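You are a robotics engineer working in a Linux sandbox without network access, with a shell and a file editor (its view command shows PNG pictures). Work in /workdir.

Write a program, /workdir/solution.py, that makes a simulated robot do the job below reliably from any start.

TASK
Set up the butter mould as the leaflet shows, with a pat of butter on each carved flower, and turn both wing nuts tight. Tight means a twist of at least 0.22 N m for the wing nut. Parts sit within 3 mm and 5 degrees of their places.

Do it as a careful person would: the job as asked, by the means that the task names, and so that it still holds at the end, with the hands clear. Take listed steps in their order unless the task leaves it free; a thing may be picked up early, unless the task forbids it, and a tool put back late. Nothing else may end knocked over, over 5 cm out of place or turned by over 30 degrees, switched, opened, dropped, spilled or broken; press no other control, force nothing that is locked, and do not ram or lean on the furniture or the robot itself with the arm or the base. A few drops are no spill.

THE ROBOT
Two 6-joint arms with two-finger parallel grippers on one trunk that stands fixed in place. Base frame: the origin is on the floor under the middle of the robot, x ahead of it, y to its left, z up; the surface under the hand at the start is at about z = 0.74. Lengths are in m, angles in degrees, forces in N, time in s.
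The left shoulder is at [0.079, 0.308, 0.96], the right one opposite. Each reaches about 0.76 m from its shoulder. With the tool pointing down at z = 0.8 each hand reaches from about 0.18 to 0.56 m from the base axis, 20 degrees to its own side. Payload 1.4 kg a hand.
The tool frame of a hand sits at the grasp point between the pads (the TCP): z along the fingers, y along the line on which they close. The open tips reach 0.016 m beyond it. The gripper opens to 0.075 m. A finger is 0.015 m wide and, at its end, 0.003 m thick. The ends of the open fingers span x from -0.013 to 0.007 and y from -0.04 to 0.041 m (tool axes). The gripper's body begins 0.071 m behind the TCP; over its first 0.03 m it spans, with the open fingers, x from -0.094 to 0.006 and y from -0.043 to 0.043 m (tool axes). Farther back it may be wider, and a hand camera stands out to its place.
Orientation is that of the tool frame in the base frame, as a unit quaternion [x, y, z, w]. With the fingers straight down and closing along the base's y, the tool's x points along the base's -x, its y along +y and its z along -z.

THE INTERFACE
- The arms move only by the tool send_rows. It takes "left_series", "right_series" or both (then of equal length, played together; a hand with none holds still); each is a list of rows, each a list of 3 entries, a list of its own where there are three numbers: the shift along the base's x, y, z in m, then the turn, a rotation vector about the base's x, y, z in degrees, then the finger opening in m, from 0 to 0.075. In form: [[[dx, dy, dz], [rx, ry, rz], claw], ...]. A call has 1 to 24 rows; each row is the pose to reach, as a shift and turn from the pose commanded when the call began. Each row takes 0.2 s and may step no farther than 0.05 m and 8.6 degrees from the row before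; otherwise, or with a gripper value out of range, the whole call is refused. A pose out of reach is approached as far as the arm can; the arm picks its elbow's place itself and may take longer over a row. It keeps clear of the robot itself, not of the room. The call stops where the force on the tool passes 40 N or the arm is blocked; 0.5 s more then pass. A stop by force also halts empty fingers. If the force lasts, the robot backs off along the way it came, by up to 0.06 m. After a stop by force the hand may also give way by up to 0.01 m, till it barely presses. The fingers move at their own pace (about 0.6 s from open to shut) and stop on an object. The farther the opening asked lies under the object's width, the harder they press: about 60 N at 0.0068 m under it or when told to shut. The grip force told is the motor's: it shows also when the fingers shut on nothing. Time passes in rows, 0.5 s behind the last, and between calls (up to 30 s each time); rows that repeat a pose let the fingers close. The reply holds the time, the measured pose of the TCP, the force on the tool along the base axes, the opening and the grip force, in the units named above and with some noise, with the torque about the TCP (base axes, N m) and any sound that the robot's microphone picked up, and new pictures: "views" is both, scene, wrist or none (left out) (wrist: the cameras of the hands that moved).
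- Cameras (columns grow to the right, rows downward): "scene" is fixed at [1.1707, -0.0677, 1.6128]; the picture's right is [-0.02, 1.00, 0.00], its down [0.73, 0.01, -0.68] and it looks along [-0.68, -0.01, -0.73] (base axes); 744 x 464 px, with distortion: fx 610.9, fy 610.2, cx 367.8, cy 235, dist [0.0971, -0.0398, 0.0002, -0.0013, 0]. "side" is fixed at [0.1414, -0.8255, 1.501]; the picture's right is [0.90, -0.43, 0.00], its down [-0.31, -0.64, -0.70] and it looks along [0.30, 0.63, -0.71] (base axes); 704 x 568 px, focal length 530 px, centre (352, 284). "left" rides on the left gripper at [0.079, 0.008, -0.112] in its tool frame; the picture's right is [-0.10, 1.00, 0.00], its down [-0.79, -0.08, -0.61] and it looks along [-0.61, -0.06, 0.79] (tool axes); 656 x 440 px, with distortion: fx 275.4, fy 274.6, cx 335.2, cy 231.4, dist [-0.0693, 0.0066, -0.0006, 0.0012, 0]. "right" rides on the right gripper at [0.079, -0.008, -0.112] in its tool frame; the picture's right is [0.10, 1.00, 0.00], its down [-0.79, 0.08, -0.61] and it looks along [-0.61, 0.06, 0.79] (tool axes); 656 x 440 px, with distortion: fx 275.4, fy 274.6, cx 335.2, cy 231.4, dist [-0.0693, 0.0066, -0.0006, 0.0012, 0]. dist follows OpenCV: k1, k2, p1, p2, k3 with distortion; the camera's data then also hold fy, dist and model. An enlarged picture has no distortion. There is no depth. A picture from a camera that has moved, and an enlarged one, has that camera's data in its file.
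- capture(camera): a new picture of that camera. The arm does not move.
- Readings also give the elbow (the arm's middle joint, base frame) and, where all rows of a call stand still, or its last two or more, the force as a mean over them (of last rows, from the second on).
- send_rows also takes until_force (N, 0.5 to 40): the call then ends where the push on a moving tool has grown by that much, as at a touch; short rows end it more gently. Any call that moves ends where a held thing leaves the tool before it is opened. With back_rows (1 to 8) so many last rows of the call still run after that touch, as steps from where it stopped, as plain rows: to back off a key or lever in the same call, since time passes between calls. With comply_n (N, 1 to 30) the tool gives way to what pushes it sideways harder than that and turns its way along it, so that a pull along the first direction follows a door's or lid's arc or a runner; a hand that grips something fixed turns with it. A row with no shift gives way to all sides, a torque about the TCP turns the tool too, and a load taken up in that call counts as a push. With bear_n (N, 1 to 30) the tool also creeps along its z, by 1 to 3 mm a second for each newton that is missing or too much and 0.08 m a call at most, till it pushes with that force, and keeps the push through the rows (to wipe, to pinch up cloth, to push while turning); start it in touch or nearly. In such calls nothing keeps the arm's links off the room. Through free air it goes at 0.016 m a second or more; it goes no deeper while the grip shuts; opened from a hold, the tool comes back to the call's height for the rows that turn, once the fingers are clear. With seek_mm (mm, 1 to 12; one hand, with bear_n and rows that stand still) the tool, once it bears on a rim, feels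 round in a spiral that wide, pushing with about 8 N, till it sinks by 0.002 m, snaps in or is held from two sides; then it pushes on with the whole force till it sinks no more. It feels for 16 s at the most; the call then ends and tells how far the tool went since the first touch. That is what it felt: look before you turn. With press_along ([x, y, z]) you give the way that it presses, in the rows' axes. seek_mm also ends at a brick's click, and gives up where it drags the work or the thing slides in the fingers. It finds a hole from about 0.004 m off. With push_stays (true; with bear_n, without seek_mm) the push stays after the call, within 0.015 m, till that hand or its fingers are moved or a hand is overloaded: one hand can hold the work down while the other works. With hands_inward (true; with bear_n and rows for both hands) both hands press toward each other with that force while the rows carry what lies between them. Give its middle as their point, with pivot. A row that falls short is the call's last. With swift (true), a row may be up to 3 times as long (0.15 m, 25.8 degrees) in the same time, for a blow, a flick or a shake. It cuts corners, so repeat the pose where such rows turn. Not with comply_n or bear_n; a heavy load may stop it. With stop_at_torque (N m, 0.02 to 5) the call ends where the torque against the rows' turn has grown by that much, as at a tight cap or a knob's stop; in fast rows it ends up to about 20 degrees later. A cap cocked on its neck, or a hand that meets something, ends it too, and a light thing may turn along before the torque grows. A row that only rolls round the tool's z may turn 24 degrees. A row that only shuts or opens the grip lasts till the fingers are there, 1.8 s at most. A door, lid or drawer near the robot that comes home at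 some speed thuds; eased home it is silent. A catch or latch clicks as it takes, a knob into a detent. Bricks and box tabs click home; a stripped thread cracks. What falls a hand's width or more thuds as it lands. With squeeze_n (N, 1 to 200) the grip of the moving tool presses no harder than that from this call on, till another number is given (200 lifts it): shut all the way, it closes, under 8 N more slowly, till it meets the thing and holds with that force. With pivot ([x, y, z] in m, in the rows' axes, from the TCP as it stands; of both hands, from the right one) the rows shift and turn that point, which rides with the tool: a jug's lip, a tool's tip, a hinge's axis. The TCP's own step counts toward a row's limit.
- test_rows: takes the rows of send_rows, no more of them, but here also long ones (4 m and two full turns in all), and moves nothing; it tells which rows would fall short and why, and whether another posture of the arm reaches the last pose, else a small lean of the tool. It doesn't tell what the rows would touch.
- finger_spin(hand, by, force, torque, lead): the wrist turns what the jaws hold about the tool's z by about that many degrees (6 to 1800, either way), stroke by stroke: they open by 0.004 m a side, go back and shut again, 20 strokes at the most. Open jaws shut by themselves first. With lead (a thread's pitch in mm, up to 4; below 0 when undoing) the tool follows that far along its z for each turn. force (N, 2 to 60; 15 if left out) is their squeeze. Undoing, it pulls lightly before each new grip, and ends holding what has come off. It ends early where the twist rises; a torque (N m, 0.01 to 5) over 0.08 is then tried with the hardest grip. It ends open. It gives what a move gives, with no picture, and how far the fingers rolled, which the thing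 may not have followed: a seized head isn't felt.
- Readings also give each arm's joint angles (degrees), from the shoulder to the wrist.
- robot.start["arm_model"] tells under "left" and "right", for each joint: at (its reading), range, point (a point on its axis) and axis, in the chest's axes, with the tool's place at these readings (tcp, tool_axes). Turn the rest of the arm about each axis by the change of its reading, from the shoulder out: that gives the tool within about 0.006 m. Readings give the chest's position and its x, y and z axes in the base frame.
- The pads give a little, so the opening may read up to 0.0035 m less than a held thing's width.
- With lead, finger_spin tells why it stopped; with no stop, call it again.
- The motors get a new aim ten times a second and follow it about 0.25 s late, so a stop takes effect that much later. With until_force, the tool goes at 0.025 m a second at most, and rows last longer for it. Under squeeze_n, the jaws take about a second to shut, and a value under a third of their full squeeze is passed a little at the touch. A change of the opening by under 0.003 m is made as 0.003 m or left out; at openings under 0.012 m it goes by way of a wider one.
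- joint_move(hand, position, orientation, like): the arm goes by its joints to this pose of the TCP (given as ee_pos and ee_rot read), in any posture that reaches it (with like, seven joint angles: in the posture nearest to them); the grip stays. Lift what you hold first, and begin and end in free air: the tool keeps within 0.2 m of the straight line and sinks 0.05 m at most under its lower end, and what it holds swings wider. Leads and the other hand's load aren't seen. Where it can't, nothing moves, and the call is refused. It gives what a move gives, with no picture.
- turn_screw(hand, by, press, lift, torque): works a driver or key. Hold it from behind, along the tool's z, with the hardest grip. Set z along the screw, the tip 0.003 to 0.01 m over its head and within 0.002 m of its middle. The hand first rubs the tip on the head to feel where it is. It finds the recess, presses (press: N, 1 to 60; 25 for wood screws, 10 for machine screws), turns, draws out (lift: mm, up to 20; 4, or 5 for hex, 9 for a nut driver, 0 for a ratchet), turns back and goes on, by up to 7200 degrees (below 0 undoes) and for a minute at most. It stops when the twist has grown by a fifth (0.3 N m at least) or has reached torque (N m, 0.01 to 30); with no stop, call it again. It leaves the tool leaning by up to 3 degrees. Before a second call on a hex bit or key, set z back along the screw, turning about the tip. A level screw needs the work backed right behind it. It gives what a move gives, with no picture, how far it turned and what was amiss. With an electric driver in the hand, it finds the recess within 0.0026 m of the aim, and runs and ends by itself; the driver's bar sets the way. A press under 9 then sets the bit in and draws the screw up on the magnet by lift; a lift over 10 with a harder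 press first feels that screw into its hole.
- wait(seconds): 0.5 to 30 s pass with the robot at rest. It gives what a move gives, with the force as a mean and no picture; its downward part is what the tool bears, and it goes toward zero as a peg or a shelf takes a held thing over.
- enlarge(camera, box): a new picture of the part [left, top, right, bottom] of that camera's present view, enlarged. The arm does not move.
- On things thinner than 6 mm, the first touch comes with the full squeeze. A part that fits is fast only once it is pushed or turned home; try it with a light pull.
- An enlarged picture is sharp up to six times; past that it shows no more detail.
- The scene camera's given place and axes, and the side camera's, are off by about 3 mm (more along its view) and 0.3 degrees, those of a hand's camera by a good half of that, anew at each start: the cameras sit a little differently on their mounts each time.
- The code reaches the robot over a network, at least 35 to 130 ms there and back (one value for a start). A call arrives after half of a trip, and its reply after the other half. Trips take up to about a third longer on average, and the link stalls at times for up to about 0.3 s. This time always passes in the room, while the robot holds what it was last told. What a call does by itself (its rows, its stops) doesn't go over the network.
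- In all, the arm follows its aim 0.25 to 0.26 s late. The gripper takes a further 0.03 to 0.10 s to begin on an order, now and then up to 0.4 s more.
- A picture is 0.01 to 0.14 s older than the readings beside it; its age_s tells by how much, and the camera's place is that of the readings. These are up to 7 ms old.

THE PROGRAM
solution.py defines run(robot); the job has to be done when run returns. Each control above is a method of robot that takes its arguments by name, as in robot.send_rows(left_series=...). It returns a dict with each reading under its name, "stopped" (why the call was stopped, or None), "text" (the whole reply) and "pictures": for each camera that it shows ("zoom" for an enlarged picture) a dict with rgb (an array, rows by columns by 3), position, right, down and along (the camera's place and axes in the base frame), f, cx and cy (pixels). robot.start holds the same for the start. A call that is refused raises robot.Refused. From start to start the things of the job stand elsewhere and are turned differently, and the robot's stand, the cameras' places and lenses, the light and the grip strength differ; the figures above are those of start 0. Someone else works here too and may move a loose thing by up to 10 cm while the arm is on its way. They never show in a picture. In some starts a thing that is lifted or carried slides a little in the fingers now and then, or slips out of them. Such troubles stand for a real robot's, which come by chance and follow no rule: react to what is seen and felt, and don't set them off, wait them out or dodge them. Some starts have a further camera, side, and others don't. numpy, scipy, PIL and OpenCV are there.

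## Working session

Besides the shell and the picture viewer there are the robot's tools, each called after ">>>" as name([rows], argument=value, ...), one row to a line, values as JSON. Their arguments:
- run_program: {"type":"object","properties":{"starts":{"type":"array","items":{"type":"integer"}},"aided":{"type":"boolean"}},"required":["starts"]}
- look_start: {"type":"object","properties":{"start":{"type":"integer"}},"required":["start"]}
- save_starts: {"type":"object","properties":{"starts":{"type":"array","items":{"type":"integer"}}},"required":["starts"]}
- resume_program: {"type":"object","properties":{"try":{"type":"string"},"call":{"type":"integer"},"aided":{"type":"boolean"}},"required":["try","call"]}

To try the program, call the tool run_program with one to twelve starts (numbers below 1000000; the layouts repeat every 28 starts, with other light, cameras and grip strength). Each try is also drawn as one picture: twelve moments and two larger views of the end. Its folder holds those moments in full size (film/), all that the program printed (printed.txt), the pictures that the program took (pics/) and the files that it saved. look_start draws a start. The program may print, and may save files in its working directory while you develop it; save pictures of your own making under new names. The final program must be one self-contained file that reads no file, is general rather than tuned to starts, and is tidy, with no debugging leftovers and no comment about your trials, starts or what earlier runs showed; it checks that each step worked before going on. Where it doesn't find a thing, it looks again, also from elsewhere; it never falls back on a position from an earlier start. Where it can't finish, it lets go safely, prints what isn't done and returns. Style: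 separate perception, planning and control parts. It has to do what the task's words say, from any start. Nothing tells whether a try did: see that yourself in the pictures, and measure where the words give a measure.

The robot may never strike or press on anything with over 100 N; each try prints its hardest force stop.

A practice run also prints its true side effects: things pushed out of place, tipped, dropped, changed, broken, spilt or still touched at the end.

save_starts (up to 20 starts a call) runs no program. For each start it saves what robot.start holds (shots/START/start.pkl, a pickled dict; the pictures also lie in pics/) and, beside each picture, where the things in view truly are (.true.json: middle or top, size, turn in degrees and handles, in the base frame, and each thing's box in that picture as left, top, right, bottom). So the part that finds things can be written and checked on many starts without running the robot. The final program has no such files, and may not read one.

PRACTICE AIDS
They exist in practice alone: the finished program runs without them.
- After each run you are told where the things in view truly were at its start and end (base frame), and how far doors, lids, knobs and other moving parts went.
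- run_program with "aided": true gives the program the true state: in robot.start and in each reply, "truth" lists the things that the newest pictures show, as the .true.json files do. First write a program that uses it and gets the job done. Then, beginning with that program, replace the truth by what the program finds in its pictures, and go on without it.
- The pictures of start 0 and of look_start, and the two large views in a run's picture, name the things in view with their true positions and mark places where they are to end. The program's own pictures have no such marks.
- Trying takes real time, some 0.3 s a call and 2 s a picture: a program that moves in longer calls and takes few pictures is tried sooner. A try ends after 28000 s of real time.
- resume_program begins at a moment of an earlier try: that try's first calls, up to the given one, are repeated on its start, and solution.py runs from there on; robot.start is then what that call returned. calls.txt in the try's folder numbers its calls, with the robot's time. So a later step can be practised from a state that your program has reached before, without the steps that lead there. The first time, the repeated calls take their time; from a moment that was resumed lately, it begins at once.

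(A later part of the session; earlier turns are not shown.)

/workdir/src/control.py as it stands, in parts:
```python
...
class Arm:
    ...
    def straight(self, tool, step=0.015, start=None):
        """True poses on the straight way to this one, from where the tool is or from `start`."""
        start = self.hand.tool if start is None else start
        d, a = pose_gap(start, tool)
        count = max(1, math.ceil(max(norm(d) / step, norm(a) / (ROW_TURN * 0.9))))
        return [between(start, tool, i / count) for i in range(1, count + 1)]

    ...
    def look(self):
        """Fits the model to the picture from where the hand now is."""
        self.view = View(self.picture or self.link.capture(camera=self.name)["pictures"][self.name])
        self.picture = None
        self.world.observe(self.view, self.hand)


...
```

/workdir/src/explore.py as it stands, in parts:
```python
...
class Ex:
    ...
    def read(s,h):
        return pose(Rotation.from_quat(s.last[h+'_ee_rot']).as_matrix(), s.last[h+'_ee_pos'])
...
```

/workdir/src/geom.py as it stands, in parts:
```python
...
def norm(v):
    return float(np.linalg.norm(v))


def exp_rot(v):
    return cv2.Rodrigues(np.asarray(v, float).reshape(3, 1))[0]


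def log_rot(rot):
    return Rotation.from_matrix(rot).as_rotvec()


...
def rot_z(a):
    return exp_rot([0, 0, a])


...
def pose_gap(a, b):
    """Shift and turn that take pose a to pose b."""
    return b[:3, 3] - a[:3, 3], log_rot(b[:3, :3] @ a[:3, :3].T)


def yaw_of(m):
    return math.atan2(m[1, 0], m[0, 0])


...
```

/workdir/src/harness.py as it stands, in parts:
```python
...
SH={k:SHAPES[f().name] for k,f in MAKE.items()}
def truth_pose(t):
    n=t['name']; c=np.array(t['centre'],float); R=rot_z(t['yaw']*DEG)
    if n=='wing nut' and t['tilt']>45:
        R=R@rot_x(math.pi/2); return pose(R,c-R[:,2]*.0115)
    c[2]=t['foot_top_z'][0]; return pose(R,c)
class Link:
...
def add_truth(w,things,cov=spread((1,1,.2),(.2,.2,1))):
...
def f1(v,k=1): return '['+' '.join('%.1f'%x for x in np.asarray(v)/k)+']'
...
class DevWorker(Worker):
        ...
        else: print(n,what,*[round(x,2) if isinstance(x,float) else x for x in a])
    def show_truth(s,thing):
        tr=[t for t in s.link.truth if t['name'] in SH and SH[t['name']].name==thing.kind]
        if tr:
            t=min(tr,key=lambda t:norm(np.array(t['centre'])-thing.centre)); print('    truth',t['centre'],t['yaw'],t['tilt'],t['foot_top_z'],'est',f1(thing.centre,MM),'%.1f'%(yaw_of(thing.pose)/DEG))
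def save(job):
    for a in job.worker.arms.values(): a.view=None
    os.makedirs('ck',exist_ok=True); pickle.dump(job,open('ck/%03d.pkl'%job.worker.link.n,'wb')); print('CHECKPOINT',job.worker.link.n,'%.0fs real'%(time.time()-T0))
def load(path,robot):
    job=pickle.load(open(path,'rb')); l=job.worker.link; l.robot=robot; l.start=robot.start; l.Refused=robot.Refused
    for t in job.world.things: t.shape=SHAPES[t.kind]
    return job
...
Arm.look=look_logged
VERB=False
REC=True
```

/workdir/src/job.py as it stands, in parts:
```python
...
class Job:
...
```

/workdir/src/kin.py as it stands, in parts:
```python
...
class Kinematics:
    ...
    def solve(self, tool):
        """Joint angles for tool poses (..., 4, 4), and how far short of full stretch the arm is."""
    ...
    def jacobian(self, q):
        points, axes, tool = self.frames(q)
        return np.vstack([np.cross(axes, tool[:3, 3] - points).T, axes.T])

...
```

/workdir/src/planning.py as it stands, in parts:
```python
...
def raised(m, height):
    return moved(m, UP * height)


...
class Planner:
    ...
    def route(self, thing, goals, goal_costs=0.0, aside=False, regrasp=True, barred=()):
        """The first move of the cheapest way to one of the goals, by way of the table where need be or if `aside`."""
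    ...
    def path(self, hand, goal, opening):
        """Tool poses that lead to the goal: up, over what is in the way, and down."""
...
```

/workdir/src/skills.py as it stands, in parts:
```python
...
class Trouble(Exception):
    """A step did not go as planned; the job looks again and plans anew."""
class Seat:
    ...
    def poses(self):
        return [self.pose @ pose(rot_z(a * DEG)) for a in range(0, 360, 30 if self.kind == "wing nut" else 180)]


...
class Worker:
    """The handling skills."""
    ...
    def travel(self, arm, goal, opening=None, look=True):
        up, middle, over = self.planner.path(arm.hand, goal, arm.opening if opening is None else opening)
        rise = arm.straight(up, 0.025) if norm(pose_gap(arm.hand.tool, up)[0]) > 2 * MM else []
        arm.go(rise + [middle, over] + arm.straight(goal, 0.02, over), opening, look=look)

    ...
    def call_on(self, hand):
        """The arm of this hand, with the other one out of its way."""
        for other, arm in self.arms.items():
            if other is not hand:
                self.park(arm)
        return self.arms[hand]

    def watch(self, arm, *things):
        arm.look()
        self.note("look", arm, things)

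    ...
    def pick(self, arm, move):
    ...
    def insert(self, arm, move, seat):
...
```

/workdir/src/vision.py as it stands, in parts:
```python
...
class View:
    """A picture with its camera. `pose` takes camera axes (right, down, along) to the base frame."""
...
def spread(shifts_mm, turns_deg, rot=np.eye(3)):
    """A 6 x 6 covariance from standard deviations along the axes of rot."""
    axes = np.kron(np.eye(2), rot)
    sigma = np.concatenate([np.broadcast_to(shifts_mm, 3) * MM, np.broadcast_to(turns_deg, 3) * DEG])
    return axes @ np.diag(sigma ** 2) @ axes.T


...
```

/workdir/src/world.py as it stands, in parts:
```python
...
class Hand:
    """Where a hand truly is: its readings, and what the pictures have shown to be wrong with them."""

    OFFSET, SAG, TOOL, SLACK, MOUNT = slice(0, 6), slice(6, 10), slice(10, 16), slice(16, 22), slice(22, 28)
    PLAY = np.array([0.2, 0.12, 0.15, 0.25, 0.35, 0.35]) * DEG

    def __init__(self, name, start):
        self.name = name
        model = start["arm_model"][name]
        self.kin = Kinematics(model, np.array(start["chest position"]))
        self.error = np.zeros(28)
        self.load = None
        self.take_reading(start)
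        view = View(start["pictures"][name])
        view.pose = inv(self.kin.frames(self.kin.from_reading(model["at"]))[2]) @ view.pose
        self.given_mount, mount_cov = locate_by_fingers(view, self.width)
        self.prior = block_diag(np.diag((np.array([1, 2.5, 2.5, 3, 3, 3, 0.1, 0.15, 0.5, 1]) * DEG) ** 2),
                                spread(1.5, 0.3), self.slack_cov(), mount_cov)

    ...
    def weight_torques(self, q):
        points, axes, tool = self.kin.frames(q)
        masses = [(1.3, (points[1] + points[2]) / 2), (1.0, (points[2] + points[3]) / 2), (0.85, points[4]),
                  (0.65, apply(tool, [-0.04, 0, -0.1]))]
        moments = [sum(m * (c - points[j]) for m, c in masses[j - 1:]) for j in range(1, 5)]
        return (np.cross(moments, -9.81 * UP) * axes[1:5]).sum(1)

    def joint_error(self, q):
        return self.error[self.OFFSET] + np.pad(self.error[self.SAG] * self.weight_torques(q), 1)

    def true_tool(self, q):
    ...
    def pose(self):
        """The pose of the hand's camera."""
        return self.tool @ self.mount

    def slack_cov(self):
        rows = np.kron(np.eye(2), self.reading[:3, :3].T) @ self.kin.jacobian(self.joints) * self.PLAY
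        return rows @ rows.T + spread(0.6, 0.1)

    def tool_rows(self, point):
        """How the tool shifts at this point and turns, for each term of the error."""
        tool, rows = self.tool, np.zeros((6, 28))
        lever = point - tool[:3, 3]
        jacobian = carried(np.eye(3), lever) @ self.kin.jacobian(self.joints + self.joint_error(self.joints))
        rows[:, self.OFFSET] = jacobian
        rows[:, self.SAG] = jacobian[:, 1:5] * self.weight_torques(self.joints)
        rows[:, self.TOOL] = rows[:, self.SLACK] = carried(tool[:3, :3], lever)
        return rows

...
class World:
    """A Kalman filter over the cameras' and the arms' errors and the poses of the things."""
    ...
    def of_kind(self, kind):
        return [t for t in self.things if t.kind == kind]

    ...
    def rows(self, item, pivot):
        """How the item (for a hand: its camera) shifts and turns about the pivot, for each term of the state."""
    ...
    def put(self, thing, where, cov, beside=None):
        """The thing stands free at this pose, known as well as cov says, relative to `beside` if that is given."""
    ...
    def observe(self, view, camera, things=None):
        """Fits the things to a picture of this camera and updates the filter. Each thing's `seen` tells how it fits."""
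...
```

View /workdir/start0/pics/000_scene.png

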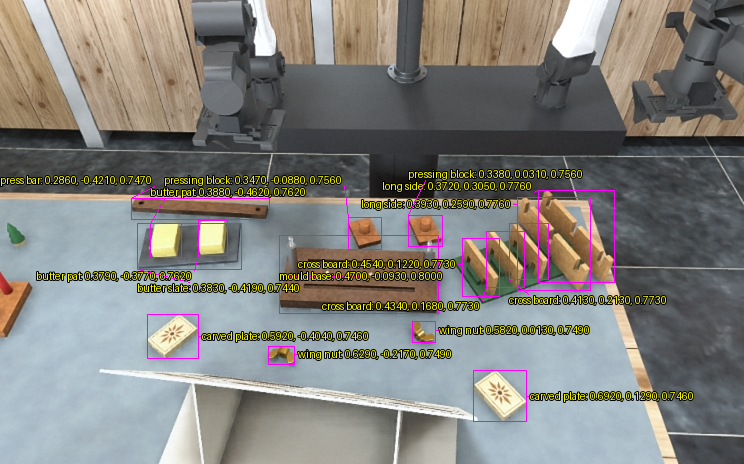

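```bash
cd /workdir; ls runs; ls runs/008_start3 runs/009_start3 runs/010_start3; cat runs/009_start3/printed.txt | cut -c1-200 | head -90
```

```text
002_start1
003_start1
004_start0
005_start3
005_start5
006_start3
007_start5
008_start3
009_start3
010_start3
runs/008_start3:
calls.txt
ck
film
film.png
ov
pics
printed.txt
solution.py

runs/009_start3:
calls.txt
ck
film
film.png
go.pkl
ov
pics
printed.txt
solution.py

runs/010_start3:
calls.txt
ck
film
film.png
go.pkl
look.pkl
ov
pics
printed.txt
rec
solution.py
start.pkl
CHECKPOINT 74 108s real
[74 155s] === move long side left cost 0.0 lean 10 w 10 [374.3 404.6 747.9] -> [346.7 -18.6 757.5] 0
   go miss [0.4 -0.3 1.6] [-0.1 -0.4 0.1] dq [-0.06, -0.25, -0.16, 0.0, 0.14, -0.18] aim-q [-0.18, -0.03, 0.09, -0.09, -0.01, -0.11]
   go miss [-0.6 -0.9 -1.1] [0.1 0.3 0.5] dq [-0.17, 0.19, 0.01, 0.06, 0.27, -0.64] aim-q [0.08, 0.01, -0.04, 0.09, -0.35, 0.29]
   look moved tool [2.6 -9.4 0.9] [-1.0 -0.7 0.0]
[76 162s] look l long  0.97/152 | bad: []
   go miss [-2.2 0.5 -2.2] [-0.0 0.5 0.0] dq [0.14, 0.28, 0.18, 0.05, 0.08, 0.11] aim-q [0.01, 0.31, -0.16, 0.11, 0.12, -0.15]
   look moved tool [1.0 -3.2 1.3] [-0.0 -0.2 0.0]
[77 164s] look l long  0.99/201 | bad: []
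   go miss [0.0 0.8 -0.2] [0.1 0.2 0.1] dq [0.03, 0.21, -0.29, 0.27, 0.22, -0.07] aim-q [0.18, 0.22, 0.12, -0.12, -0.19, 0.13]
[78 166s] grasp miss [0.0 0.8 -0.2] [0.1 0.2 0.1]
[79 167s] width 9.3 10.0
   go miss [-1.8 0.9 -2.3] [0.0 0.2 -0.1] dq [0.19, 0.16, 0.37, -0.3, 0.02, 0.32] aim-q [0.09, -0.43, -0.63, 0.51, -0.04, -0.13]
   look moved tool [0.7 -2.8 0.1] [-0.3 -0.1 0.1]
[80 169s] look l long  0.94/74 | bad: []
   go miss [5.2 4.7 -2.6] [0.9 -0.2 0.1] dq [0.61, 0.64, -0.47, 0.38, 0.66, 0.59] aim-q [0.16, 0.06, -0.14, -0.04, -0.06, 0.18]
   look moved tool [4.9 7.9 -0.9] [0.9 -0.6 0.1]
[81 174s] look l long  0.99/75 base 0.98/190 | bad: []
   go miss [1.7 -0.3 0.6] [-0.4 -0.2 0.1] dq [0.2, -0.15, 0.12, -0.39, -0.14, 0.07] aim-q [-0.14, 0.25, -0.36, 0.36, -0.05, -0.0]
   look moved tool [2.4 3.4 -0.6] [0.3 -0.2 0.0]
[82 176s] look l long  0.99/74 base 0.99/191 | bad: []
[82 176s] align [-2.4 4.7 -0.2] [0.3 -0.2 0.1]
   go miss [0.8 -0.0 0.5] [-0.1 -0.3 0.1] dq [0.02, -0.17, 0.21, -0.31, 0.17, -0.04] aim-q [-0.04, 0.34, -0.89, 0.82, -0.24, 0.1]
   look moved tool [-0.1 0.2 -0.8] [-0.0 0.1 -0.1]
[83 177s] look l long  0.99/72 base 0.99/192 | bad: []
[83 177s] align [0.0 0.9 -0.5] [0.2 -0.2 -0.0]
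   go miss [1.0 -0.7 1.2] [0.0 0.2 -0.0] dq [0.1, 0.34, -0.87, 0.7, -0.16, 0.12] aim-q [-0.16, -0.09, 0.02, 0.01, 0.02, -0.08]
   look moved tool [0.2 0.3 0.0] [0.1 -0.1 0.0]
[84 179s] look l long  0.99/70 base 0.99/192 | bad: []
[84 179s] align [0.4 1.1 1.2] [-0.0 0.2 -0.0]
   go miss [0.1 -0.3 0.3] [-0.2 0.2 0.1] dq [0.1, 0.05, -0.18, 0.15, -0.3, -0.0] aim-q [-0.14, -0.57, -0.07, 0.03, 0.22, 0.04]
   look moved tool [-0.5 -0.0 -0.1] [0.0 0.0 -0.1]
[85 180s] look l long  0.99/70 base 0.99/241 | bad: []
[85 180s] align [0.3 -0.7 0.2] [-0.3 -0.1 -0.0]
   go miss [-0.3 -0.1 -0.2] [-0.1 0.2 -0.1] dq [0.06, 0.02, -0.01, 0.04, -0.29, 0.07] aim-q [-0.09, -0.45, -0.16, 0.07, 0.2, -0.03]
   look moved tool [-0.3 -0.1 -0.1] [0.0 -0.0 -0.0]
[86 181s] look l long  0.99/71 base 0.98/240 | bad: []
[86 181s] align [0.2 -0.8 -0.4] [-0.2 -0.1 -0.1]
   go miss [-0.5 -0.2 -0.3] [-0.2 0.2 -0.1] dq [0.04, -0.01, 0.08, -0.05, -0.28, 0.06] aim-q [-0.06, -0.06, -0.68, 0.52, 0.19, -0.0]
   look moved tool [0.0 -0.1 0.2] [-0.0 -0.0 -0.0]
[87 182s] look l long  0.99/73 base 0.98/240 | bad: []
   go miss [-0.6 -1.2 0.8] [-0.2 0.2 -0.1] dq [-0.07, 0.02, -0.23, 0.17, -0.23, -0.04] aim-q [-0.02, 0.11, 0.01, -0.06, 0.08, 0.02]
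[88 184s] down [1.2 -0.9 11.7] [-0.2 -0.2 -0.1] entry 18 cmd 11 F [0.6 -0.3 -0.6]
   look moved tool [0.4 0.5 -0.0] [-0.0 -0.0 0.0]
[88 184s] look l long  0.99/73 base 0.97/242 | bad: []
[88 184s] down [0.9 -0.4 11.6] [-0.2 -0.2 -0.0] entry 18 cmd 11 F [0.6 -0.3 -0.6]
   go miss [-0.1 -0.9 0.5] [-0.3 0.1 -0.0] dq [0.02, -0.09, 0.02, -0.13, -0.26, 0.01] aim-q [-0.06, 0.21, -0.19, 0.23, 0.16, 0.02]
   look moved tool [0.1 0.1 0.2] [-0.0 0.1 -0.0]
[89 185s] look l long  0.99/72 base 0.97/241 | bad: []
[89 185s] align [1.1 -0.3 0.6] [-0.2 -0.3 -0.0]
   go miss [-1.4 0.3 -1.2] [0.2 0.2 -0.1] dq [-0.09, 0.13, 0.06, 0.12, -0.04, -0.04] aim-q [0.07, 0.02, -0.3, 0.38, -0.06, 0.08]
   look moved tool [0.6 0.9 -0.1] [0.1 -0.0 0.1]
[90 186s] look l long  0.99/76 base 0.98/243 | bad: []
[90 186s] align [-1.5 -0.7 -1.2] [-0.2 0.3 0.0]
   go miss [0.8 -1.2 0.8] [-0.5 -0.2 -0.0] dq [0.04, -0.25, 0.25, -0.52, -0.15, 0.03] aim-q [-0.04, -0.29, -0.91, 0.66, 0.1, -0.02]
   look moved tool [0.1 0.0 -0.5] [0.1 -0.0 -0.0]
[91 188s] look l long  0.99/72 base 1.00/193 | bad: []
[91 188s] align [1.7 0.8 0.0] [0.2 -0.5 -0.0]
   go miss [0.8 -0.7 0.8] [-0.2 -0.1 0.0] dq [0.04, -0.06, -0.07, -0.12, -0.05, 0.01] aim-q [-0.03, 0.21, -0.65, 0.63, -0.03, 0.03]
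   look moved tool [-0.2 -0.2 0.2] [-0.0 0.0 -0.0]
[92 189s] look l long  0.99/72 base 0.99/192 | bad: []
[92 189s] align [1.3 0.5 0.8] [0.1 -0.2 -0.0]
   go miss [-0.4 0.2 0.3] [0.3 0.3 0.0] dq [0.01, 0.31, -0.63, 0.77, -0.07, -0.02] aim-q [-0.03, -0.2, 0.28, -0.22, 0.02, 0.03]
   look moved tool [-0.1 0.0 -0.1] [-0.0 -0.0 0.0]
[93 190s] look l long  0.99/70 base 0.98/239 | bad: []
[93 190s] align [-0.6 -0.7 0.3] [-0.2 0.3 0.0]
   go miss [0.2 -1.2 0.6] [-0.2 -0.1 -0.0] dq [-0.05, -0.0, -0.14, -0.05, -0.08, -0.03] aim-q [0.02, -0.45, -0.16, 0.31, 0.03, 0.0]
   look moved tool [-0.0 0.6 -0.5] [0.1 0.0 0.0]
[94 191s] look l long  0.98/70 base 0.98/244 | bad: []
   go miss [0.6 -1.6 5.5] [-0.2 -0.1 0.0] dq [-0.06, -0.31, -0.78, 0.86, -0.04, -0.06] aim-q [0.02, 0.36, 0.51, -0.58, 0.02, 0.04]
[95 193s] down [1.9 0.4 4.4] [0.1 -0.2 -0.0] entry 6 cmd -1 F [0.5 -0.2 2.1]
   look moved tool [0.5 0.0 0.7] [-0.0 -0.1 -0.0]
[95 193s] look l long  0.99/70 base 0.99/194 | bad: []
[95 193s] down [2.0 0.9 5.1] [0.1 -0.3 -0.1] entry 6 cmd -1 F [0.5 -0.2 2.1]
   go miss [-0.6 -0.0 -1.3] [0.3 0.3 -0.1] dq [-0.05, 0.39, -0.38, 0.37, -0.05, 0.04] aim-q [-0.02, -0.83, -0.16, 0.06, 0.0, -0.05]
   look moved tool [-0.1 0.3 -0.6] [0.0 -0.0 0.1]
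[96 194s] look l long  1.00/71 base 0.99/241 | bad: []
[96 194s] align [-0.7 -0.8 -1.8] [-0.2 0.3 -0.0]
   go miss [-0.7 0.2 -0.8] [0.1 0.1 -0.0] dq [-0.07, 0.09, 0.04, 0.02, 0.05, -0.06] aim-q [0.03, -0.54, -0.24, 0.2, -0.02, 0.04]
   look moved tool [-0.0 0.1 -0.1] [-0.0 0.0 -0.0]
[97 195s] look l long  0.99/72 base 0.98/242 | bad: []
[97 195s] align [-0.5 -0.7 -1.0] [-0.1 0.2 -0.0]
   go miss [-0.5 -0.3 0.3] [0.1 0.0 -0.0] dq [-0.08, 0.01, -0.1, 0.13, 0.03, -0.08] aim-q [0.03, -0.5, -0.28, 0.13, 0.01, 0.05]
   look moved tool [0.3 0.0 0.0] [-0.0 0.0 -0.0]
[98 196s] look l long  0.99/75 base 0.98/242 | bad: []
[98 196s] align [0.3 -0.2 0.3] [-0.0 0.0 -0.0]
   go miss [0.3 -1.5 5.4] [-0.2 -0.0 -0.0] dq [-0.04, -0.35, -0.69, 0.82, -0.11, -0.06] aim-q [-0.0, 0.38, 0.45, -0.61, 0.09, 0.03]
[99 198s] down [1.8 0.1 4.4] [0.0 -0.2 -0.0] entry 6 cmd -1 F [0.5 0.2 1.4]
   look moved tool [0.2 0.4 0.7] [0.1 -0.0 -0.0]
[99 198s] look l long  0.99/74 base 1.00/193 | bad: []
```

```bash
cd /workdir; cat > t_look.py <<'E'
import sys; sys.path.insert(0,'src')
from harness import *
d=sys.argv[1]
st=pickle.load(open(d+'/start.pkl','rb')); w=World(st)
L=pickle.load(open(d+'/look.pkl','rb'))
np.set_printoptions(precision=2,suppress=True,linewidth=200)
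for name in('left','right'):
    H=w.hands[name]; last=None
    print(name)
    for l in L:
        if l['arm']!=name: continue
        qt=H.kin.solve(l['tool'])[0]; qr=H.kin.solve(l['reading'])[0]
        dd,tt=pose_gap(l['before'],l['tool'])
        print(l['n'],'q',np.round(l['q']/DEG).astype(int),'err',(qt-qr)/DEG,'corr',f1(dd,MM),f1(tt,DEG),int(l['pts']),l['held'])
    print(l['err'][:6]/DEG,l['err'][6:10]/DEG,l['err'][10:13]/MM,l['err'][13:16]/DEG)
E
python t_look.py runs/010_start3; cat runs/010_start3/printed.txt | cut -c1-170 | tail -20
```

```text
left
23 q [-26  31  70  57  -4   8] err [ 0.6   2.46 -3.48  4.24  1.55 -3.63] corr [-1.7 -1.3 2.3] [-0.2 0.8 -0.2] 710 []
34 q [-36   7 103  46   1  -2] err [ 1.19  1.97 -1.69  2.87  1.65 -3.14] corr [-1.1 4.8 -3.3] [0.1 0.1 0.0] 800 []
37 q [ 12  56  44  72 -10  67] err [-0.23  3.47 -6.18  5.69  1.18 -4.91] corr [4.5 -8.4 3.5] [-1.1 0.2 0.3] 671 []
38 q [ 13  58  50  65 -10  68] err [-0.5   3.16 -5.81  5.72  1.12 -4.98] corr [1.0 -3.2 0.8] [-0.3 0.0 -0.1] 468 []
[-0.09  2.82 -1.98  3.01  2.18 -4.33] [-0.11  0.01  0.32 -0.19] [-2.84  2.78 -0.82] [ 0.45 -0.11 -0.13]
right
2 q [ 52  44  70  68  -3 -93] err [-0.63 -1.04  2.24 -2.12  2.44 -0.46] corr [-0.1 -3.0 -4.8] [-0.2 0.1 -0.2] 766 []
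3 q [ 52  47  71  63  -3 -93] err [-0.75 -0.92  2.18 -2.09  2.4  -0.58] corr [0.6 -1.0 -0.8] [-0.1 0.0 -0.0] 705 []
6 q [ 52  46  70  64  -2 -93] err [-0.67 -0.93  2.24 -2.09  2.5  -0.62] corr [-0.7 -0.1 -0.9] [-0.0 0.1 0.1] 602 ['wing nut']
8 q [-15  42  84  40   5  56] err [-1.39 -1.43  1.95 -1.98  3.4  -1.73] corr [-0.1 -5.4 2.8] [0.3 -0.8 0.6] 195 ['wing nut']
11 q [-14  38  82  45   5  58] err [-1.6  -1.38  2.09 -2.18  3.73 -1.74] corr [-0.2 -1.7 0.1] [0.3 -0.2 0.0] 200 []
13 q [ 64  53  56  82 -13 -38] err [-0.51 -0.95  2.39 -2.35  2.89 -0.45] corr [-2.7 0.1 -3.1] [0.1 0.1 -0.1] 360 []
14 q [ 64  58  54  80 -13 -38] err [-0.5  -0.97  2.65 -2.6   2.77 -0.4 ] corr [-0.3 -0.4 -0.9] [0.0 -0.1 -0.0] 296 []
17 q [ 64  58  53  82 -13 -38] err [-0.55 -0.83  2.46 -2.4   2.89 -0.27] corr [-0.7 -0.3 -0.8] [-0.1 0.1 -0.2] 214 ['wing nut']
19 q [-32  48  73  58  11  99] err [-1.38 -0.91  1.35 -1.91  3.3  -1.57] corr [2.1 -4.5 2.2] [-0.0 -0.6 0.2] 382 ['wing nut']
22 q [-31  45  72  64  11 101] err [-1.7  -0.74  1.21 -1.78  3.6  -1.6 ] corr [-0.3 -2.4 0.4] [0.3 -0.2 -0.2] 513 []
25 q [22 34 67 60 -4  2] err [-1.04 -1.39  1.95 -1.57  3.04 -1.14] corr [-1.2 -1.9 1.5] [0.0 -0.0 0.1] 660 []
35 q [28 14 94 53 -3 -1] err [-0.98 -1.48  1.76 -1.41  2.89 -1.03] corr [-0.4 -1.3 -0.3] [-0.2 0.2 -0.0] 888 []
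[-0.09  2.82 -1.98  3.01  2.18 -4.33] [-0.11  0.01  0.32 -0.19] [-2.84  2.78 -0.82] [ 0.45 -0.11 -0.13]
CHECKPOINT 35 82s real
[35 92s] === move carved plate left cost 0.0 lean 10 w 46 [541.7 419.8 740.0] -> [366.6 24.4 764.0] 0
[37 98s] look l carve 0.97/114 | bad: []
[38 100s] look l carve 0.13/131 | bad: ['carve']
[42 105s] grasp miss [0.7 -0.0 0.4] [-0.1 -0.1 0.1]
[43 106s] width 0.0 46.0
Traceback (most recent call last):
  File "solution.py", line 9, in run
    job.advance(); save(job)
    ~~~~~~~~~~~^^
  File "/workdir/src/job.py", line 46, in advance
    self.worker.pick(arm, move)
    ~~~~~~~~~~~~~~~~^^^^^^^^^^^
  File "/workdir/src/skills.py", line 88, in pick
    raise Trouble("the grip on the %s failed" % thing.kind)
skills.Trouble: the grip on the carved plate failed
```

```bash
cd /workdir; python - <<'E'
import re
p='src/world.py'; s=open(p).read()
s=s.replace('''    OFFSET, SAG, TOOL, SLACK, MOUNT = slice(0, 6), slice(6, 10), slice(10, 16), slice(16, 22), slice(22, 28)
''','''    OFFSET, JOINTS, TOOL, SLACK, MOUNT = slice(0, 6), slice(0, 22), slice(22, 28), slice(28, 34), slice(34, 40)
    USUAL = np.array([0, 35, 70, 60, 0, 0]) * DEG
''')
s=s.replace("self.error = np.zeros(28)\n        self.load = None\n","self.error = np.zeros(40)\n")
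s=s.replace('''        self.prior = block_diag(np.diag((np.array([1, 2.5, 2.5, 3, 3, 3, 0.1, 0.15, 0.5, 1]) * DEG) ** 2),
                                spread(1.5, 0.3), self.slack_cov(), mount_cov)''','''        sigmas = np.array([1, 2.5, 2.5, 3, 3, 3] + [0.1, 0.15, 0.5, 1] + [1.2] * 6 + [0.7] * 6) * DEG
        self.prior = block_diag(np.diag(sigmas ** 2), spread(1.5, 0.3), self.slack_cov(), mount_cov)''')
s=s.replace('''    def joint_error(self, q):
        return self.error[self.OFFSET] + np.pad(self.error[self.SAG] * self.weight_torques(q), 1)
''','''    def joint_terms(self, q):
        """What a joint's error is made of: an offset, sag under weight, and a trend over its range."""
        sag = np.eye(6)[:, 1:5] * self.weight_torques(q)
        return np.hstack([np.eye(6), sag, np.diag(q - self.USUAL), np.diag((q - self.USUAL) ** 2 / 2)])

    def joint_error(self, q):
        return self.joint_terms(q) @ self.error[self.JOINTS]
''')
s=s.replace("tool, rows = self.tool, np.zeros((6, 28))","tool, rows = self.tool, np.zeros((6, len(self.error)))")
s=s.replace('''        rows[:, self.OFFSET] = jacobian
        rows[:, self.SAG] = jacobian[:, 1:5] * self.weight_torques(self.joints)
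''','''        rows[:, self.JOINTS] = jacobian @ self.joint_terms(self.joints)
''')
open(p,'w').write(s)

p='src/harness.py'; s=open(p).read()
s=s.replace('''    def show_truth(s,thing):''','''    def watch(s,arm,*things):
        Worker.watch(s,arm,*things)
        for t in things:
            if CHEAT and not t.holder and not t.base and t.seen[0]<.6 and t.seen[1]>10:
                tr=[x for x in s.link.truth if x['name'] in SH and SH[x['name']].name==t.kind]
                x=min(tr,key=lambda x:norm(np.array(x['centre'])-t.centre)); p=truth_pose(x)
                p=min((p@pose(rot_z(a)) for a in ((0,) if t.kind=='wing nut' else (0,math.pi))),key=lambda p:norm(pose_gap(p,t.pose)[1]))
                print('CHEAT refind',t.kind,f1(p[:3,3],MM)); s.world.put(t,p,ON_TABLE); Worker.watch(s,arm,*things)
                raise Trouble('moved')
    def show_truth(s,thing):''')
s=s.replace("VERB=False","VERB=False\nCHEAT=True")
s+='''
def advance(job):
    for k in range(3):
        try: r=job.advance(); break
        except Trouble as e:
            print('TROUBLE',e)
            if str(e)!='moved': raise
    save(job); return r
'''
open(p,'w').write(s)
E
cat > solution.py <<'E'
import sys; sys.path.insert(0,'/workdir/src')
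from harness import *
def run(robot):
    pickle.dump(robot.start,open('start.pkl','wb'))
    link=Link(robot); w=World(robot.start); fl=add_truth(w,robot.start['truth'])
    for h,H in w.hands.items(): w.observe(View(robot.start['pictures'][h]),H)
    job=Job(DevWorker(link,w,Planner(w,fl)))
    for i in range(5): advance(job)
    W=job.worker; seat=job.steps[1][0]; t=w.of_kind('long side')[0]
    move=job.route(t,[seat],W.base.pose); arm=W.call_on(move.hand)
    W.pick(arm,move); job.move=move
    W.travel(arm,W.base.pose@raised(seat.poses()[move.goal],.04)@inv(t.grip)); W.watch(arm,t)
    save(job)
E
```

```text
(no output)
```

>>> run_program(starts=[3], aided=true)

```text
start 3: the program ran to its end; ended at 175 s after 77 calls; force stops 0; side effects: bm side0 is still touched; picture: runs/011_start3/film.png
truly, at the start (base frame, m): mould base middle [0.481, -0.015, 0.8], turned -87.0 degrees; long side middle [0.375, 0.405, 0.776], turned -9.0 degrees; long side middle [0.367, 0.355, 0.776], turned -9.0 degrees; cross board middle [0.36, 0.306, 0.773], turned -9.0 degrees; cross board middle [0.352, 0.256, 0.773], turned -9.0 degrees; cross board middle [0.345, 0.207, 0.773], turned -9.0 degrees; carved plate middle [0.542, 0.42, 0.746], turned -51.0 degrees; butter pat middle [0.366, -0.286, 0.762], turned -1.0 degrees; pressing block middle [0.528, 0.28, 0.756], turned -10.0 degrees; carved plate middle [0.518, -0.24, 0.746], turned 33.0 degrees; butter pat middle [0.365, -0.372, 0.762], turned -1.0 degrees; pressing block middle [0.595, -0.492, 0.756], turned -109.0 degrees; press bar middle [0.259, -0.282, 0.747], turned -98.0 degrees; wing nut middle [0.358, 0.015, 0.749], turned 55.0 degrees; wing nut middle [0.284, 0.021, 0.749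], turned -166.0 degrees; board stand middle [0.36, 0.306, 0.75], turned -99.0 degrees
truly, at the end (base frame, m): mould base middle [0.374, -0.015, 0.8], turned -81.0 degrees; long side middle [0.348, -0.01, 0.822], turned -82.0 degrees; long side middle [0.367, 0.355, 0.776], turned -9.0 degrees; cross board middle [0.36, 0.306, 0.773], turned -9.0 degrees; cross board middle [0.352, 0.256, 0.773], turned -9.0 degrees; cross board middle [0.345, 0.207, 0.773], turned -9.0 degrees; carved plate middle [0.367, 0.023, 0.77], turned -81.0 degrees; butter pat middle [0.366, -0.286, 0.762], turned -1.0 degrees; pressing block middle [0.528, 0.28, 0.756], turned -10.0 degrees; carved plate middle [0.381, -0.053, 0.77], turned 99.0 degrees; butter pat middle [0.365, -0.372, 0.762], turned -1.0 degrees; pressing block middle [0.595, -0.492, 0.756], turned -109.0 degrees; press bar middle [0.259, -0.282, 0.747], turned -98.0 degrees; wing nut middle [0.497, -0.363, 0.749], turned -159.0 degrees; wing nut middle [0.482, -0.463, 0.749], turned -41.0 degrees; little fir middle [0.33, -0.64, 0.767], turned -90.0 degrees
 45.1 46.0
[44 108s] look l carve 0.93/102 | bad: []
[45 112s] look l carve 0.93/91 base 0.93/285 | bad: []
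[46 114s] look l carve 0.97/71 base 0.89/313 | bad: []
[46 114s] align [-3.1 3.4 1.9] [0.7 0.1 0.3]
[47 115s] look l carve 0.99/68 base 0.89/314 | bad: []
[47 115s] align [-2.4 0.8 0.6] [0.2 0.2 0.3]
[48 116s] look l carve 0.98/66 base 0.90/316 | bad: []
[48 116s] align [-1.5 -0.1 -0.1] [0.2 0.2 0.1]
[49 117s] look l carve 0.99/65 base 0.91/315 | bad: []
[49 117s] align [-0.6 -1.0 -0.1] [-0.1 -0.1 0.0]
[50 118s] look l carve 0.99/70 base 0.91/303 | bad: []
[50 118s] align [-0.6 0.1 -1.4] [0.0 0.3 -0.3]
[51 119s] look l carve 1.00/68 base 0.90/313 | bad: []
[52 121s] down [0.2 -0.5 -0.4] [-0.1 0.1 -0.0] entry 5 cmd -2 F [-1.3 1.4 3.6]
[52 121s] look l carve 0.98/60 base 0.93/287 | bad: []
[52 121s] down [-0.1 -0.2 0.5] [0.0 -0.0 -0.1] entry 5 cmd -2 F [-1.3 1.4 3.6]
[53 122s] down [-0.1 -0.2 0.6] [0.0 -0.0 -0.1] entry 0 cmd 0 F [-1.8 1.1 2.8]
[55 125s] look l carve 1.00/113 base 0.95/338 | bad: []
[55 125s] placed [-0.0 -0.2 1.4] [-0.1 -0.1 0.1]
    truth [0.367, 0.023, 0.77] -81.0 0 [0.764, 0.776] est [367.5 23.9 771.5] -80.4
CHECKPOINT 55 114s real
[55 125s] === move carved plate right cost 0.0 lean 10 w 46 [517.9 -239.7 740.1] -> [380.6 -53.0 764.0] 1
[57 133s] look r carve 1.00/109 | bad: []
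[58 135s] look r carve 1.00/128 | bad: []
[60 137s] grasp miss [0.3 0.8 -0.0] [0.1 -0.1 0.1]
[61 139s] width 45.1 46.0
[62 140s] look r carve 1.00/98 | bad: []
[63 146s] look r carve 0.92/100 base 0.89/256 | bad: []
[64 147s] look r carve 1.00/72 base 0.88/258 | bad: []
[64 147s] align [0.2 0.3 -0.1] [0.1 0.4 0.3]
[65 148s] look r carve 0.93/71 base 0.90/260 | bad: []
[65 148s] align [-0.2 -0.2 0.6] [0.0 0.0 0.3]
[66 150s] down [0.0 0.2 0.9] [-0.2 -0.1 0.2] entry 5 cmd -2 F [0.3 0.8 2.7]
[66 150s] look r carve 1.00/61 base 0.89/278 | bad: []
[66 150s] down [-0.5 -0.1 0.8] [-0.1 -0.2 0.2] entry 5 cmd -2 F [0.3 0.8 2.7]
[67 152s] down [0.1 0.2 0.7] [-0.2 0.0 0.2] entry 0 cmd 0 F [0.9 -0.5 1.5]
[69 155s] look r carve 1.00/111 base 0.95/281 | bad: []
[69 155s] placed [-0.2 -0.3 0.7] [0.2 -0.1 -0.1]
    truth [0.381, -0.053, 0.77] 99.0 0 [0.764, 0.776] est [380.9 -53.0 770.7] 99.4
CHECKPOINT 69 143s real
[71 162s] look l long  0.99/175 | bad: []
[72 164s] look l long  1.00/200 | bad: []
[74 167s] grasp miss [0.0 0.6 -0.5] [0.2 0.2 0.0]
[75 168s] width 9.3 10.0
[76 170s] look l long  0.98/71 | bad: []
[77 175s] look l long  0.99/71 | bad: []
CHECKPOINT 77 160s real
```

View /workdir/runs/011_start3/ov/069.jpg

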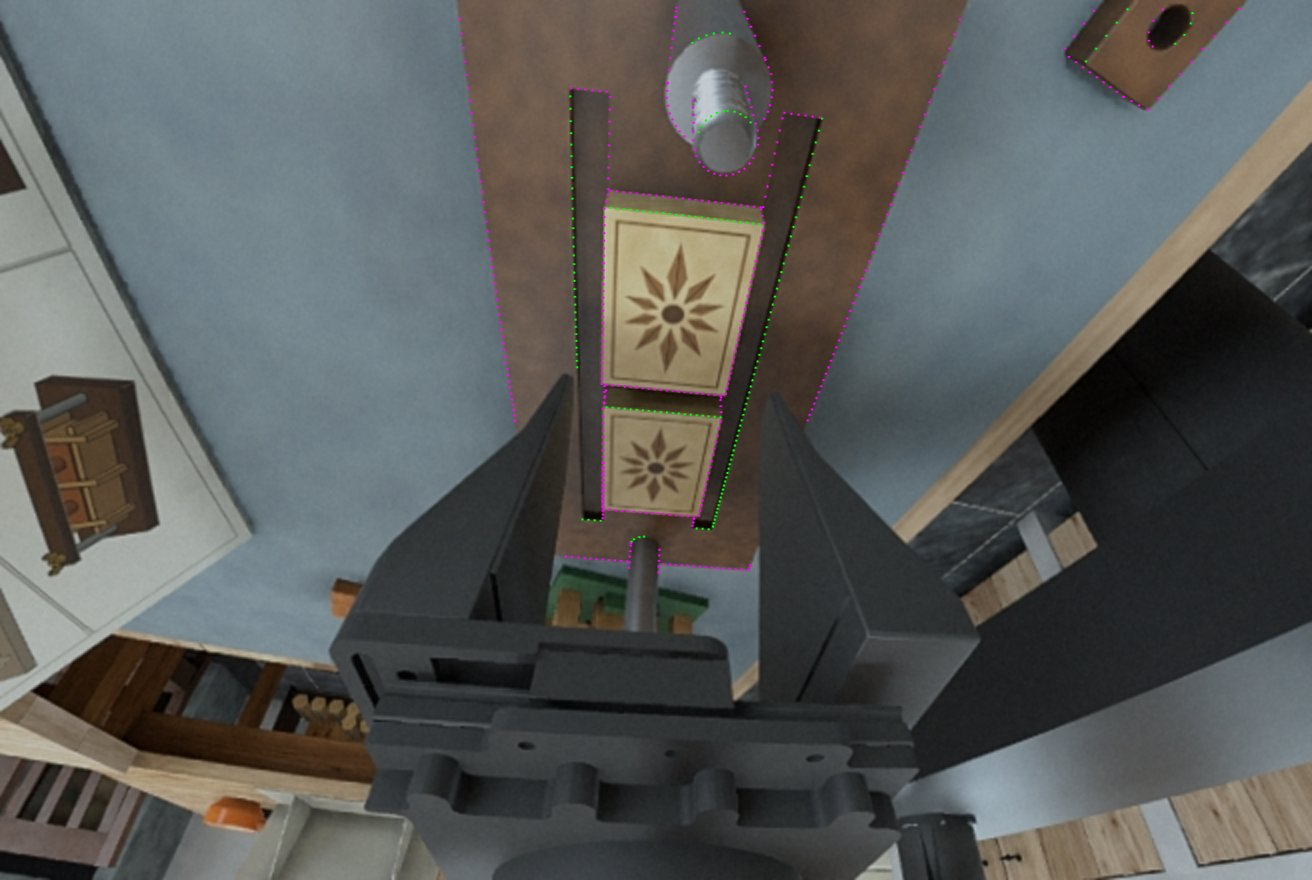

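```bash
cd /workdir; cat > solution.py <<'E'
import sys; sys.path.insert(0,'/workdir/src')
from harness import *
import harness
def run(robot):
    harness.REC=False
    job=load('/workdir/runs/011_start3/ck/077.pkl',robot); W=job.worker; w=job.world; move=job.move
    arm=W.arms[move.hand]; t=move.thing; seat=job.steps[1][0]; local=seat.poses()[move.goal]
    place=lambda h: W.base.pose@raised(local,h)
    rng=np.random.default_rng(1)
    def state():
        m=inv(place(0))@t.pose; return m, f1(m[:3,3],MM)+f1(log_rot(m[:3,:3]),DEG)
    for trial in range(12):
        roll,pitch,rho,n=[(5,1,2.5,10),(0,0,2.5,10),(5,1.5,4,10)][trial%3]
        if trial%3==0: err=pose(rot_z(rng.uniform(-.5,.5)*DEG),(rng.uniform(-1.5,1.5)*MM,rng.uniform(-1.5,1.5)*MM,0))
        arm.go(arm.straight(place(.023)@inv(t.grip),.008),look=True); arm.look()
        tool=lambda h,m=np.eye(4): place(h)@err@m@inv(t.grip)
        arm.go([tool(.021)],pace=.3)
        print('trial',trial,(roll,pitch,rho),f1(err[:2,3],MM),'%.1f'%(yaw_of(err)/DEG),'hover',state()[1])
        arm.go(arm.straight(tool(-.004),.005),free=False)
        for k in range(4):
            m,txt=state(); print('   ',txt,f1(arm.hand.force))
            if m[2,3]<2.5*MM: break
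            h=m[2,3]-10*MM; way=1 if k%2==0 else -1
            path=[tool(h,pose(exp_rot([-roll*DEG*math.sin(a),pitch*DEG*math.cos(a),0]),(rho*MM*math.cos(a),rho*MM*math.sin(a),0))) for a in way*np.arange(n+2)*2*math.pi/n]
            arm.go(path+[tool(h)],free=False)
        arm.go(arm.straight(raised(arm.hand.tool,.012),.006),free=False)
E
```

```text
(no output)
```

>>> resume_program(try="011_start3", call=77, aided=true)

```text
start 3: the program ran to its end; ended at 291 s after 62 calls; force stops 0; side effects: bm side0 is still touched; picture: runs/012_start3/film.png
truly, at the start (base frame, m): mould base middle [0.481, -0.015, 0.8], turned -87.0 degrees; long side middle [0.375, 0.405, 0.776], turned -9.0 degrees; long side middle [0.367, 0.355, 0.776], turned -9.0 degrees; cross board middle [0.36, 0.306, 0.773], turned -9.0 degrees; cross board middle [0.352, 0.256, 0.773], turned -9.0 degrees; cross board middle [0.345, 0.207, 0.773], turned -9.0 degrees; carved plate middle [0.542, 0.42, 0.746], turned -51.0 degrees; butter pat middle [0.366, -0.286, 0.762], turned -1.0 degrees; pressing block middle [0.528, 0.28, 0.756], turned -10.0 degrees; carved plate middle [0.518, -0.24, 0.746], turned 33.0 degrees; butter pat middle [0.365, -0.372, 0.762], turned -1.0 degrees; pressing block middle [0.595, -0.492, 0.756], turned -109.0 degrees; press bar middle [0.259, -0.282, 0.747], turned -98.0 degrees; wing nut middle [0.358, 0.015, 0.749], turned 55.0 degrees; wing nut middle [0.284, 0.021, 0.749], turned -166.0 degrees; board stand middle [0.36, 0.306, 0.75], turned -99.0 degrees
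truly, at the end (base frame, m): mould base middle [0.374, -0.015, 0.8], turned -81.0 degrees; long side middle [0.346, -0.019, 0.799], turned -81.0 degrees; long side middle [0.367, 0.355, 0.776], turned -9.0 degrees; cross board middle [0.36, 0.306, 0.773], turned -9.0 degrees; cross board middle [0.352, 0.256, 0.773], turned -9.0 degrees; cross board middle [0.345, 0.207, 0.773], turned -9.0 degrees; carved plate middle [0.368, 0.024, 0.77], turned -81.0 degrees; butter pat middle [0.366, -0.286, 0.762], turned -1.0 degrees; pressing block middle [0.528, 0.28, 0.756], turned -10.0 degrees; carved plate middle [0.381, -0.054, 0.77], turned 99.0 degrees; butter pat middle [0.365, -0.372, 0.762], turned -1.0 degrees; pressing block middle [0.595, -0.492, 0.756], turned -109.0 degrees; press bar middle [0.259, -0.282, 0.747], turned -98.0 degrees; wing nut middle [0.497, -0.363, 0.749], turned -159.0 degrees; wing nut middle [0.482, -0.463, 0.749], turned -41.0 degrees; little fir middle [0.33, -0.64, 0.767], turned -90.0 degrees
trial 0 (5, 1, 2.5) [1.4 -1.1] 0.0 hover [1.1 0.7 21.6][0.2 -0.0 -0.1]
    [2.6 0.6 16.1][0.4 -0.3 0.1] [0.2 -1.0 10.1]
    [3.1 0.7 17.0][0.4 -0.6 0.1] [0.7 -1.5 3.5]
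    [3.0 1.8 17.1][0.7 -0.6 0.1] [-0.5 1.8 1.1]
    [4.9 0.2 17.2][0.4 -0.8 0.1] [1.4 -3.2 2.9]
trial 1 (0, 0, 2.5) [1.4 -1.1] 0.0 hover [3.1 -1.0 21.4][0.1 -0.4 0.0]
    [2.0 -1.4 -0.6][-0.1 -0.4 0.1] [0.2 -0.8 1.9]
trial 2 (5, 1.5, 4) [1.4 -1.1] 0.0 hover [1.1 -0.9 22.8][-0.1 0.0 -0.2]
    [2.4 -1.2 -0.5][-0.1 -0.2 -0.1] [0.8 -2.3 1.8]
trial 3 (5, 1, 2.5) [-0.6 -0.2] 0.4 hover [-0.3 -0.2 21.9][-0.0 0.0 0.5]
    [-1.6 -1.2 2.7][0.0 0.0 0.3] [0.6 -1.0 3.2]
    [3.7 -0.6 0.3][-0.3 -1.1 0.4] [1.2 -1.0 0.8]
trial 4 (0, 0, 2.5) [-0.6 -0.2] 0.4 hover [-1.5 0.2 19.3][0.2 0.1 0.1]
    [0.1 0.3 6.5][0.1 -0.3 0.3] [0.0 1.5 3.8]
    [1.1 0.5 6.3][-0.0 -0.7 0.4] [0.5 0.6 4.2]
    [3.0 0.2 6.2][0.1 -0.8 0.4] [0.4 -1.0 1.4]
    [3.2 0.5 6.2][-0.0 -0.9 0.4] [-0.5 -1.4 3.6]
trial 5 (5, 1.5, 4) [-0.6 -0.2] 0.4 hover [-1.2 -0.7 19.9][-0.2 0.3 0.3]
    [0.2 -0.7 0.1][-0.2 -0.3 0.4] [1.5 -0.7 3.1]
trial 6 (5, 1, 2.5) [-0.3 0.1] 0.3 hover [-0.3 0.7 21.0][-0.1 -0.2 0.2]
    [0.5 -0.8 0.1][-0.1 -0.2 0.3] [-1.4 3.1 2.0]
trial 7 (0, 0, 2.5) [-0.3 0.1] 0.3 hover [0.8 0.8 21.3][0.4 -0.2 0.3]
    [1.6 0.6 5.5][0.2 -0.4 0.2] [-0.6 1.4 2.7]
    [3.1 0.5 5.7][0.1 -0.6 0.5] [0.4 -0.9 2.2]
    [3.4 0.5 5.3][-0.1 -0.8 0.3] [0.7 -0.1 1.8]
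    [3.5 0.5 5.2][-0.0 -0.8 0.3] [0.3 0.4 0.7]
trial 8 (5, 1.5, 4) [-0.3 0.1] 0.3 hover [-0.4 -0.2 19.6][-0.0 0.0 0.2]
    [1.9 -0.1 4.3][0.1 -0.5 0.4] [1.3 -1.3 5.8]
    [3.2 -1.3 -0.4][-0.3 -0.7 0.3] [3.1 -3.4 0.0]
trial 9 (5, 1, 2.5) [0.8 0.1] -0.5 hover [-0.1 -0.1 22.2][-0.1 0.1 -0.4]
    [1.2 -0.8 0.6][-0.5 0.2 -0.2] [-0.8 -0.4 0.9]
trial 10 (0, 0, 2.5) [0.8 0.1] -0.5 hover [0.4 0.2 22.1][0.2 0.2 -0.4]
    [1.0 -1.1 0.2][0.0 0.2 -0.2] [-0.3 0.0 2.2]
trial 11 (5, 1.5, 4) [0.8 0.1] -0.5 hover [0.3 -0.6 20.6][-0.0 -0.0 -0.5]
    [2.3 -1.2 -0.0][-0.3 -0.1 -0.2] [-0.8 0.8 1.1]
```

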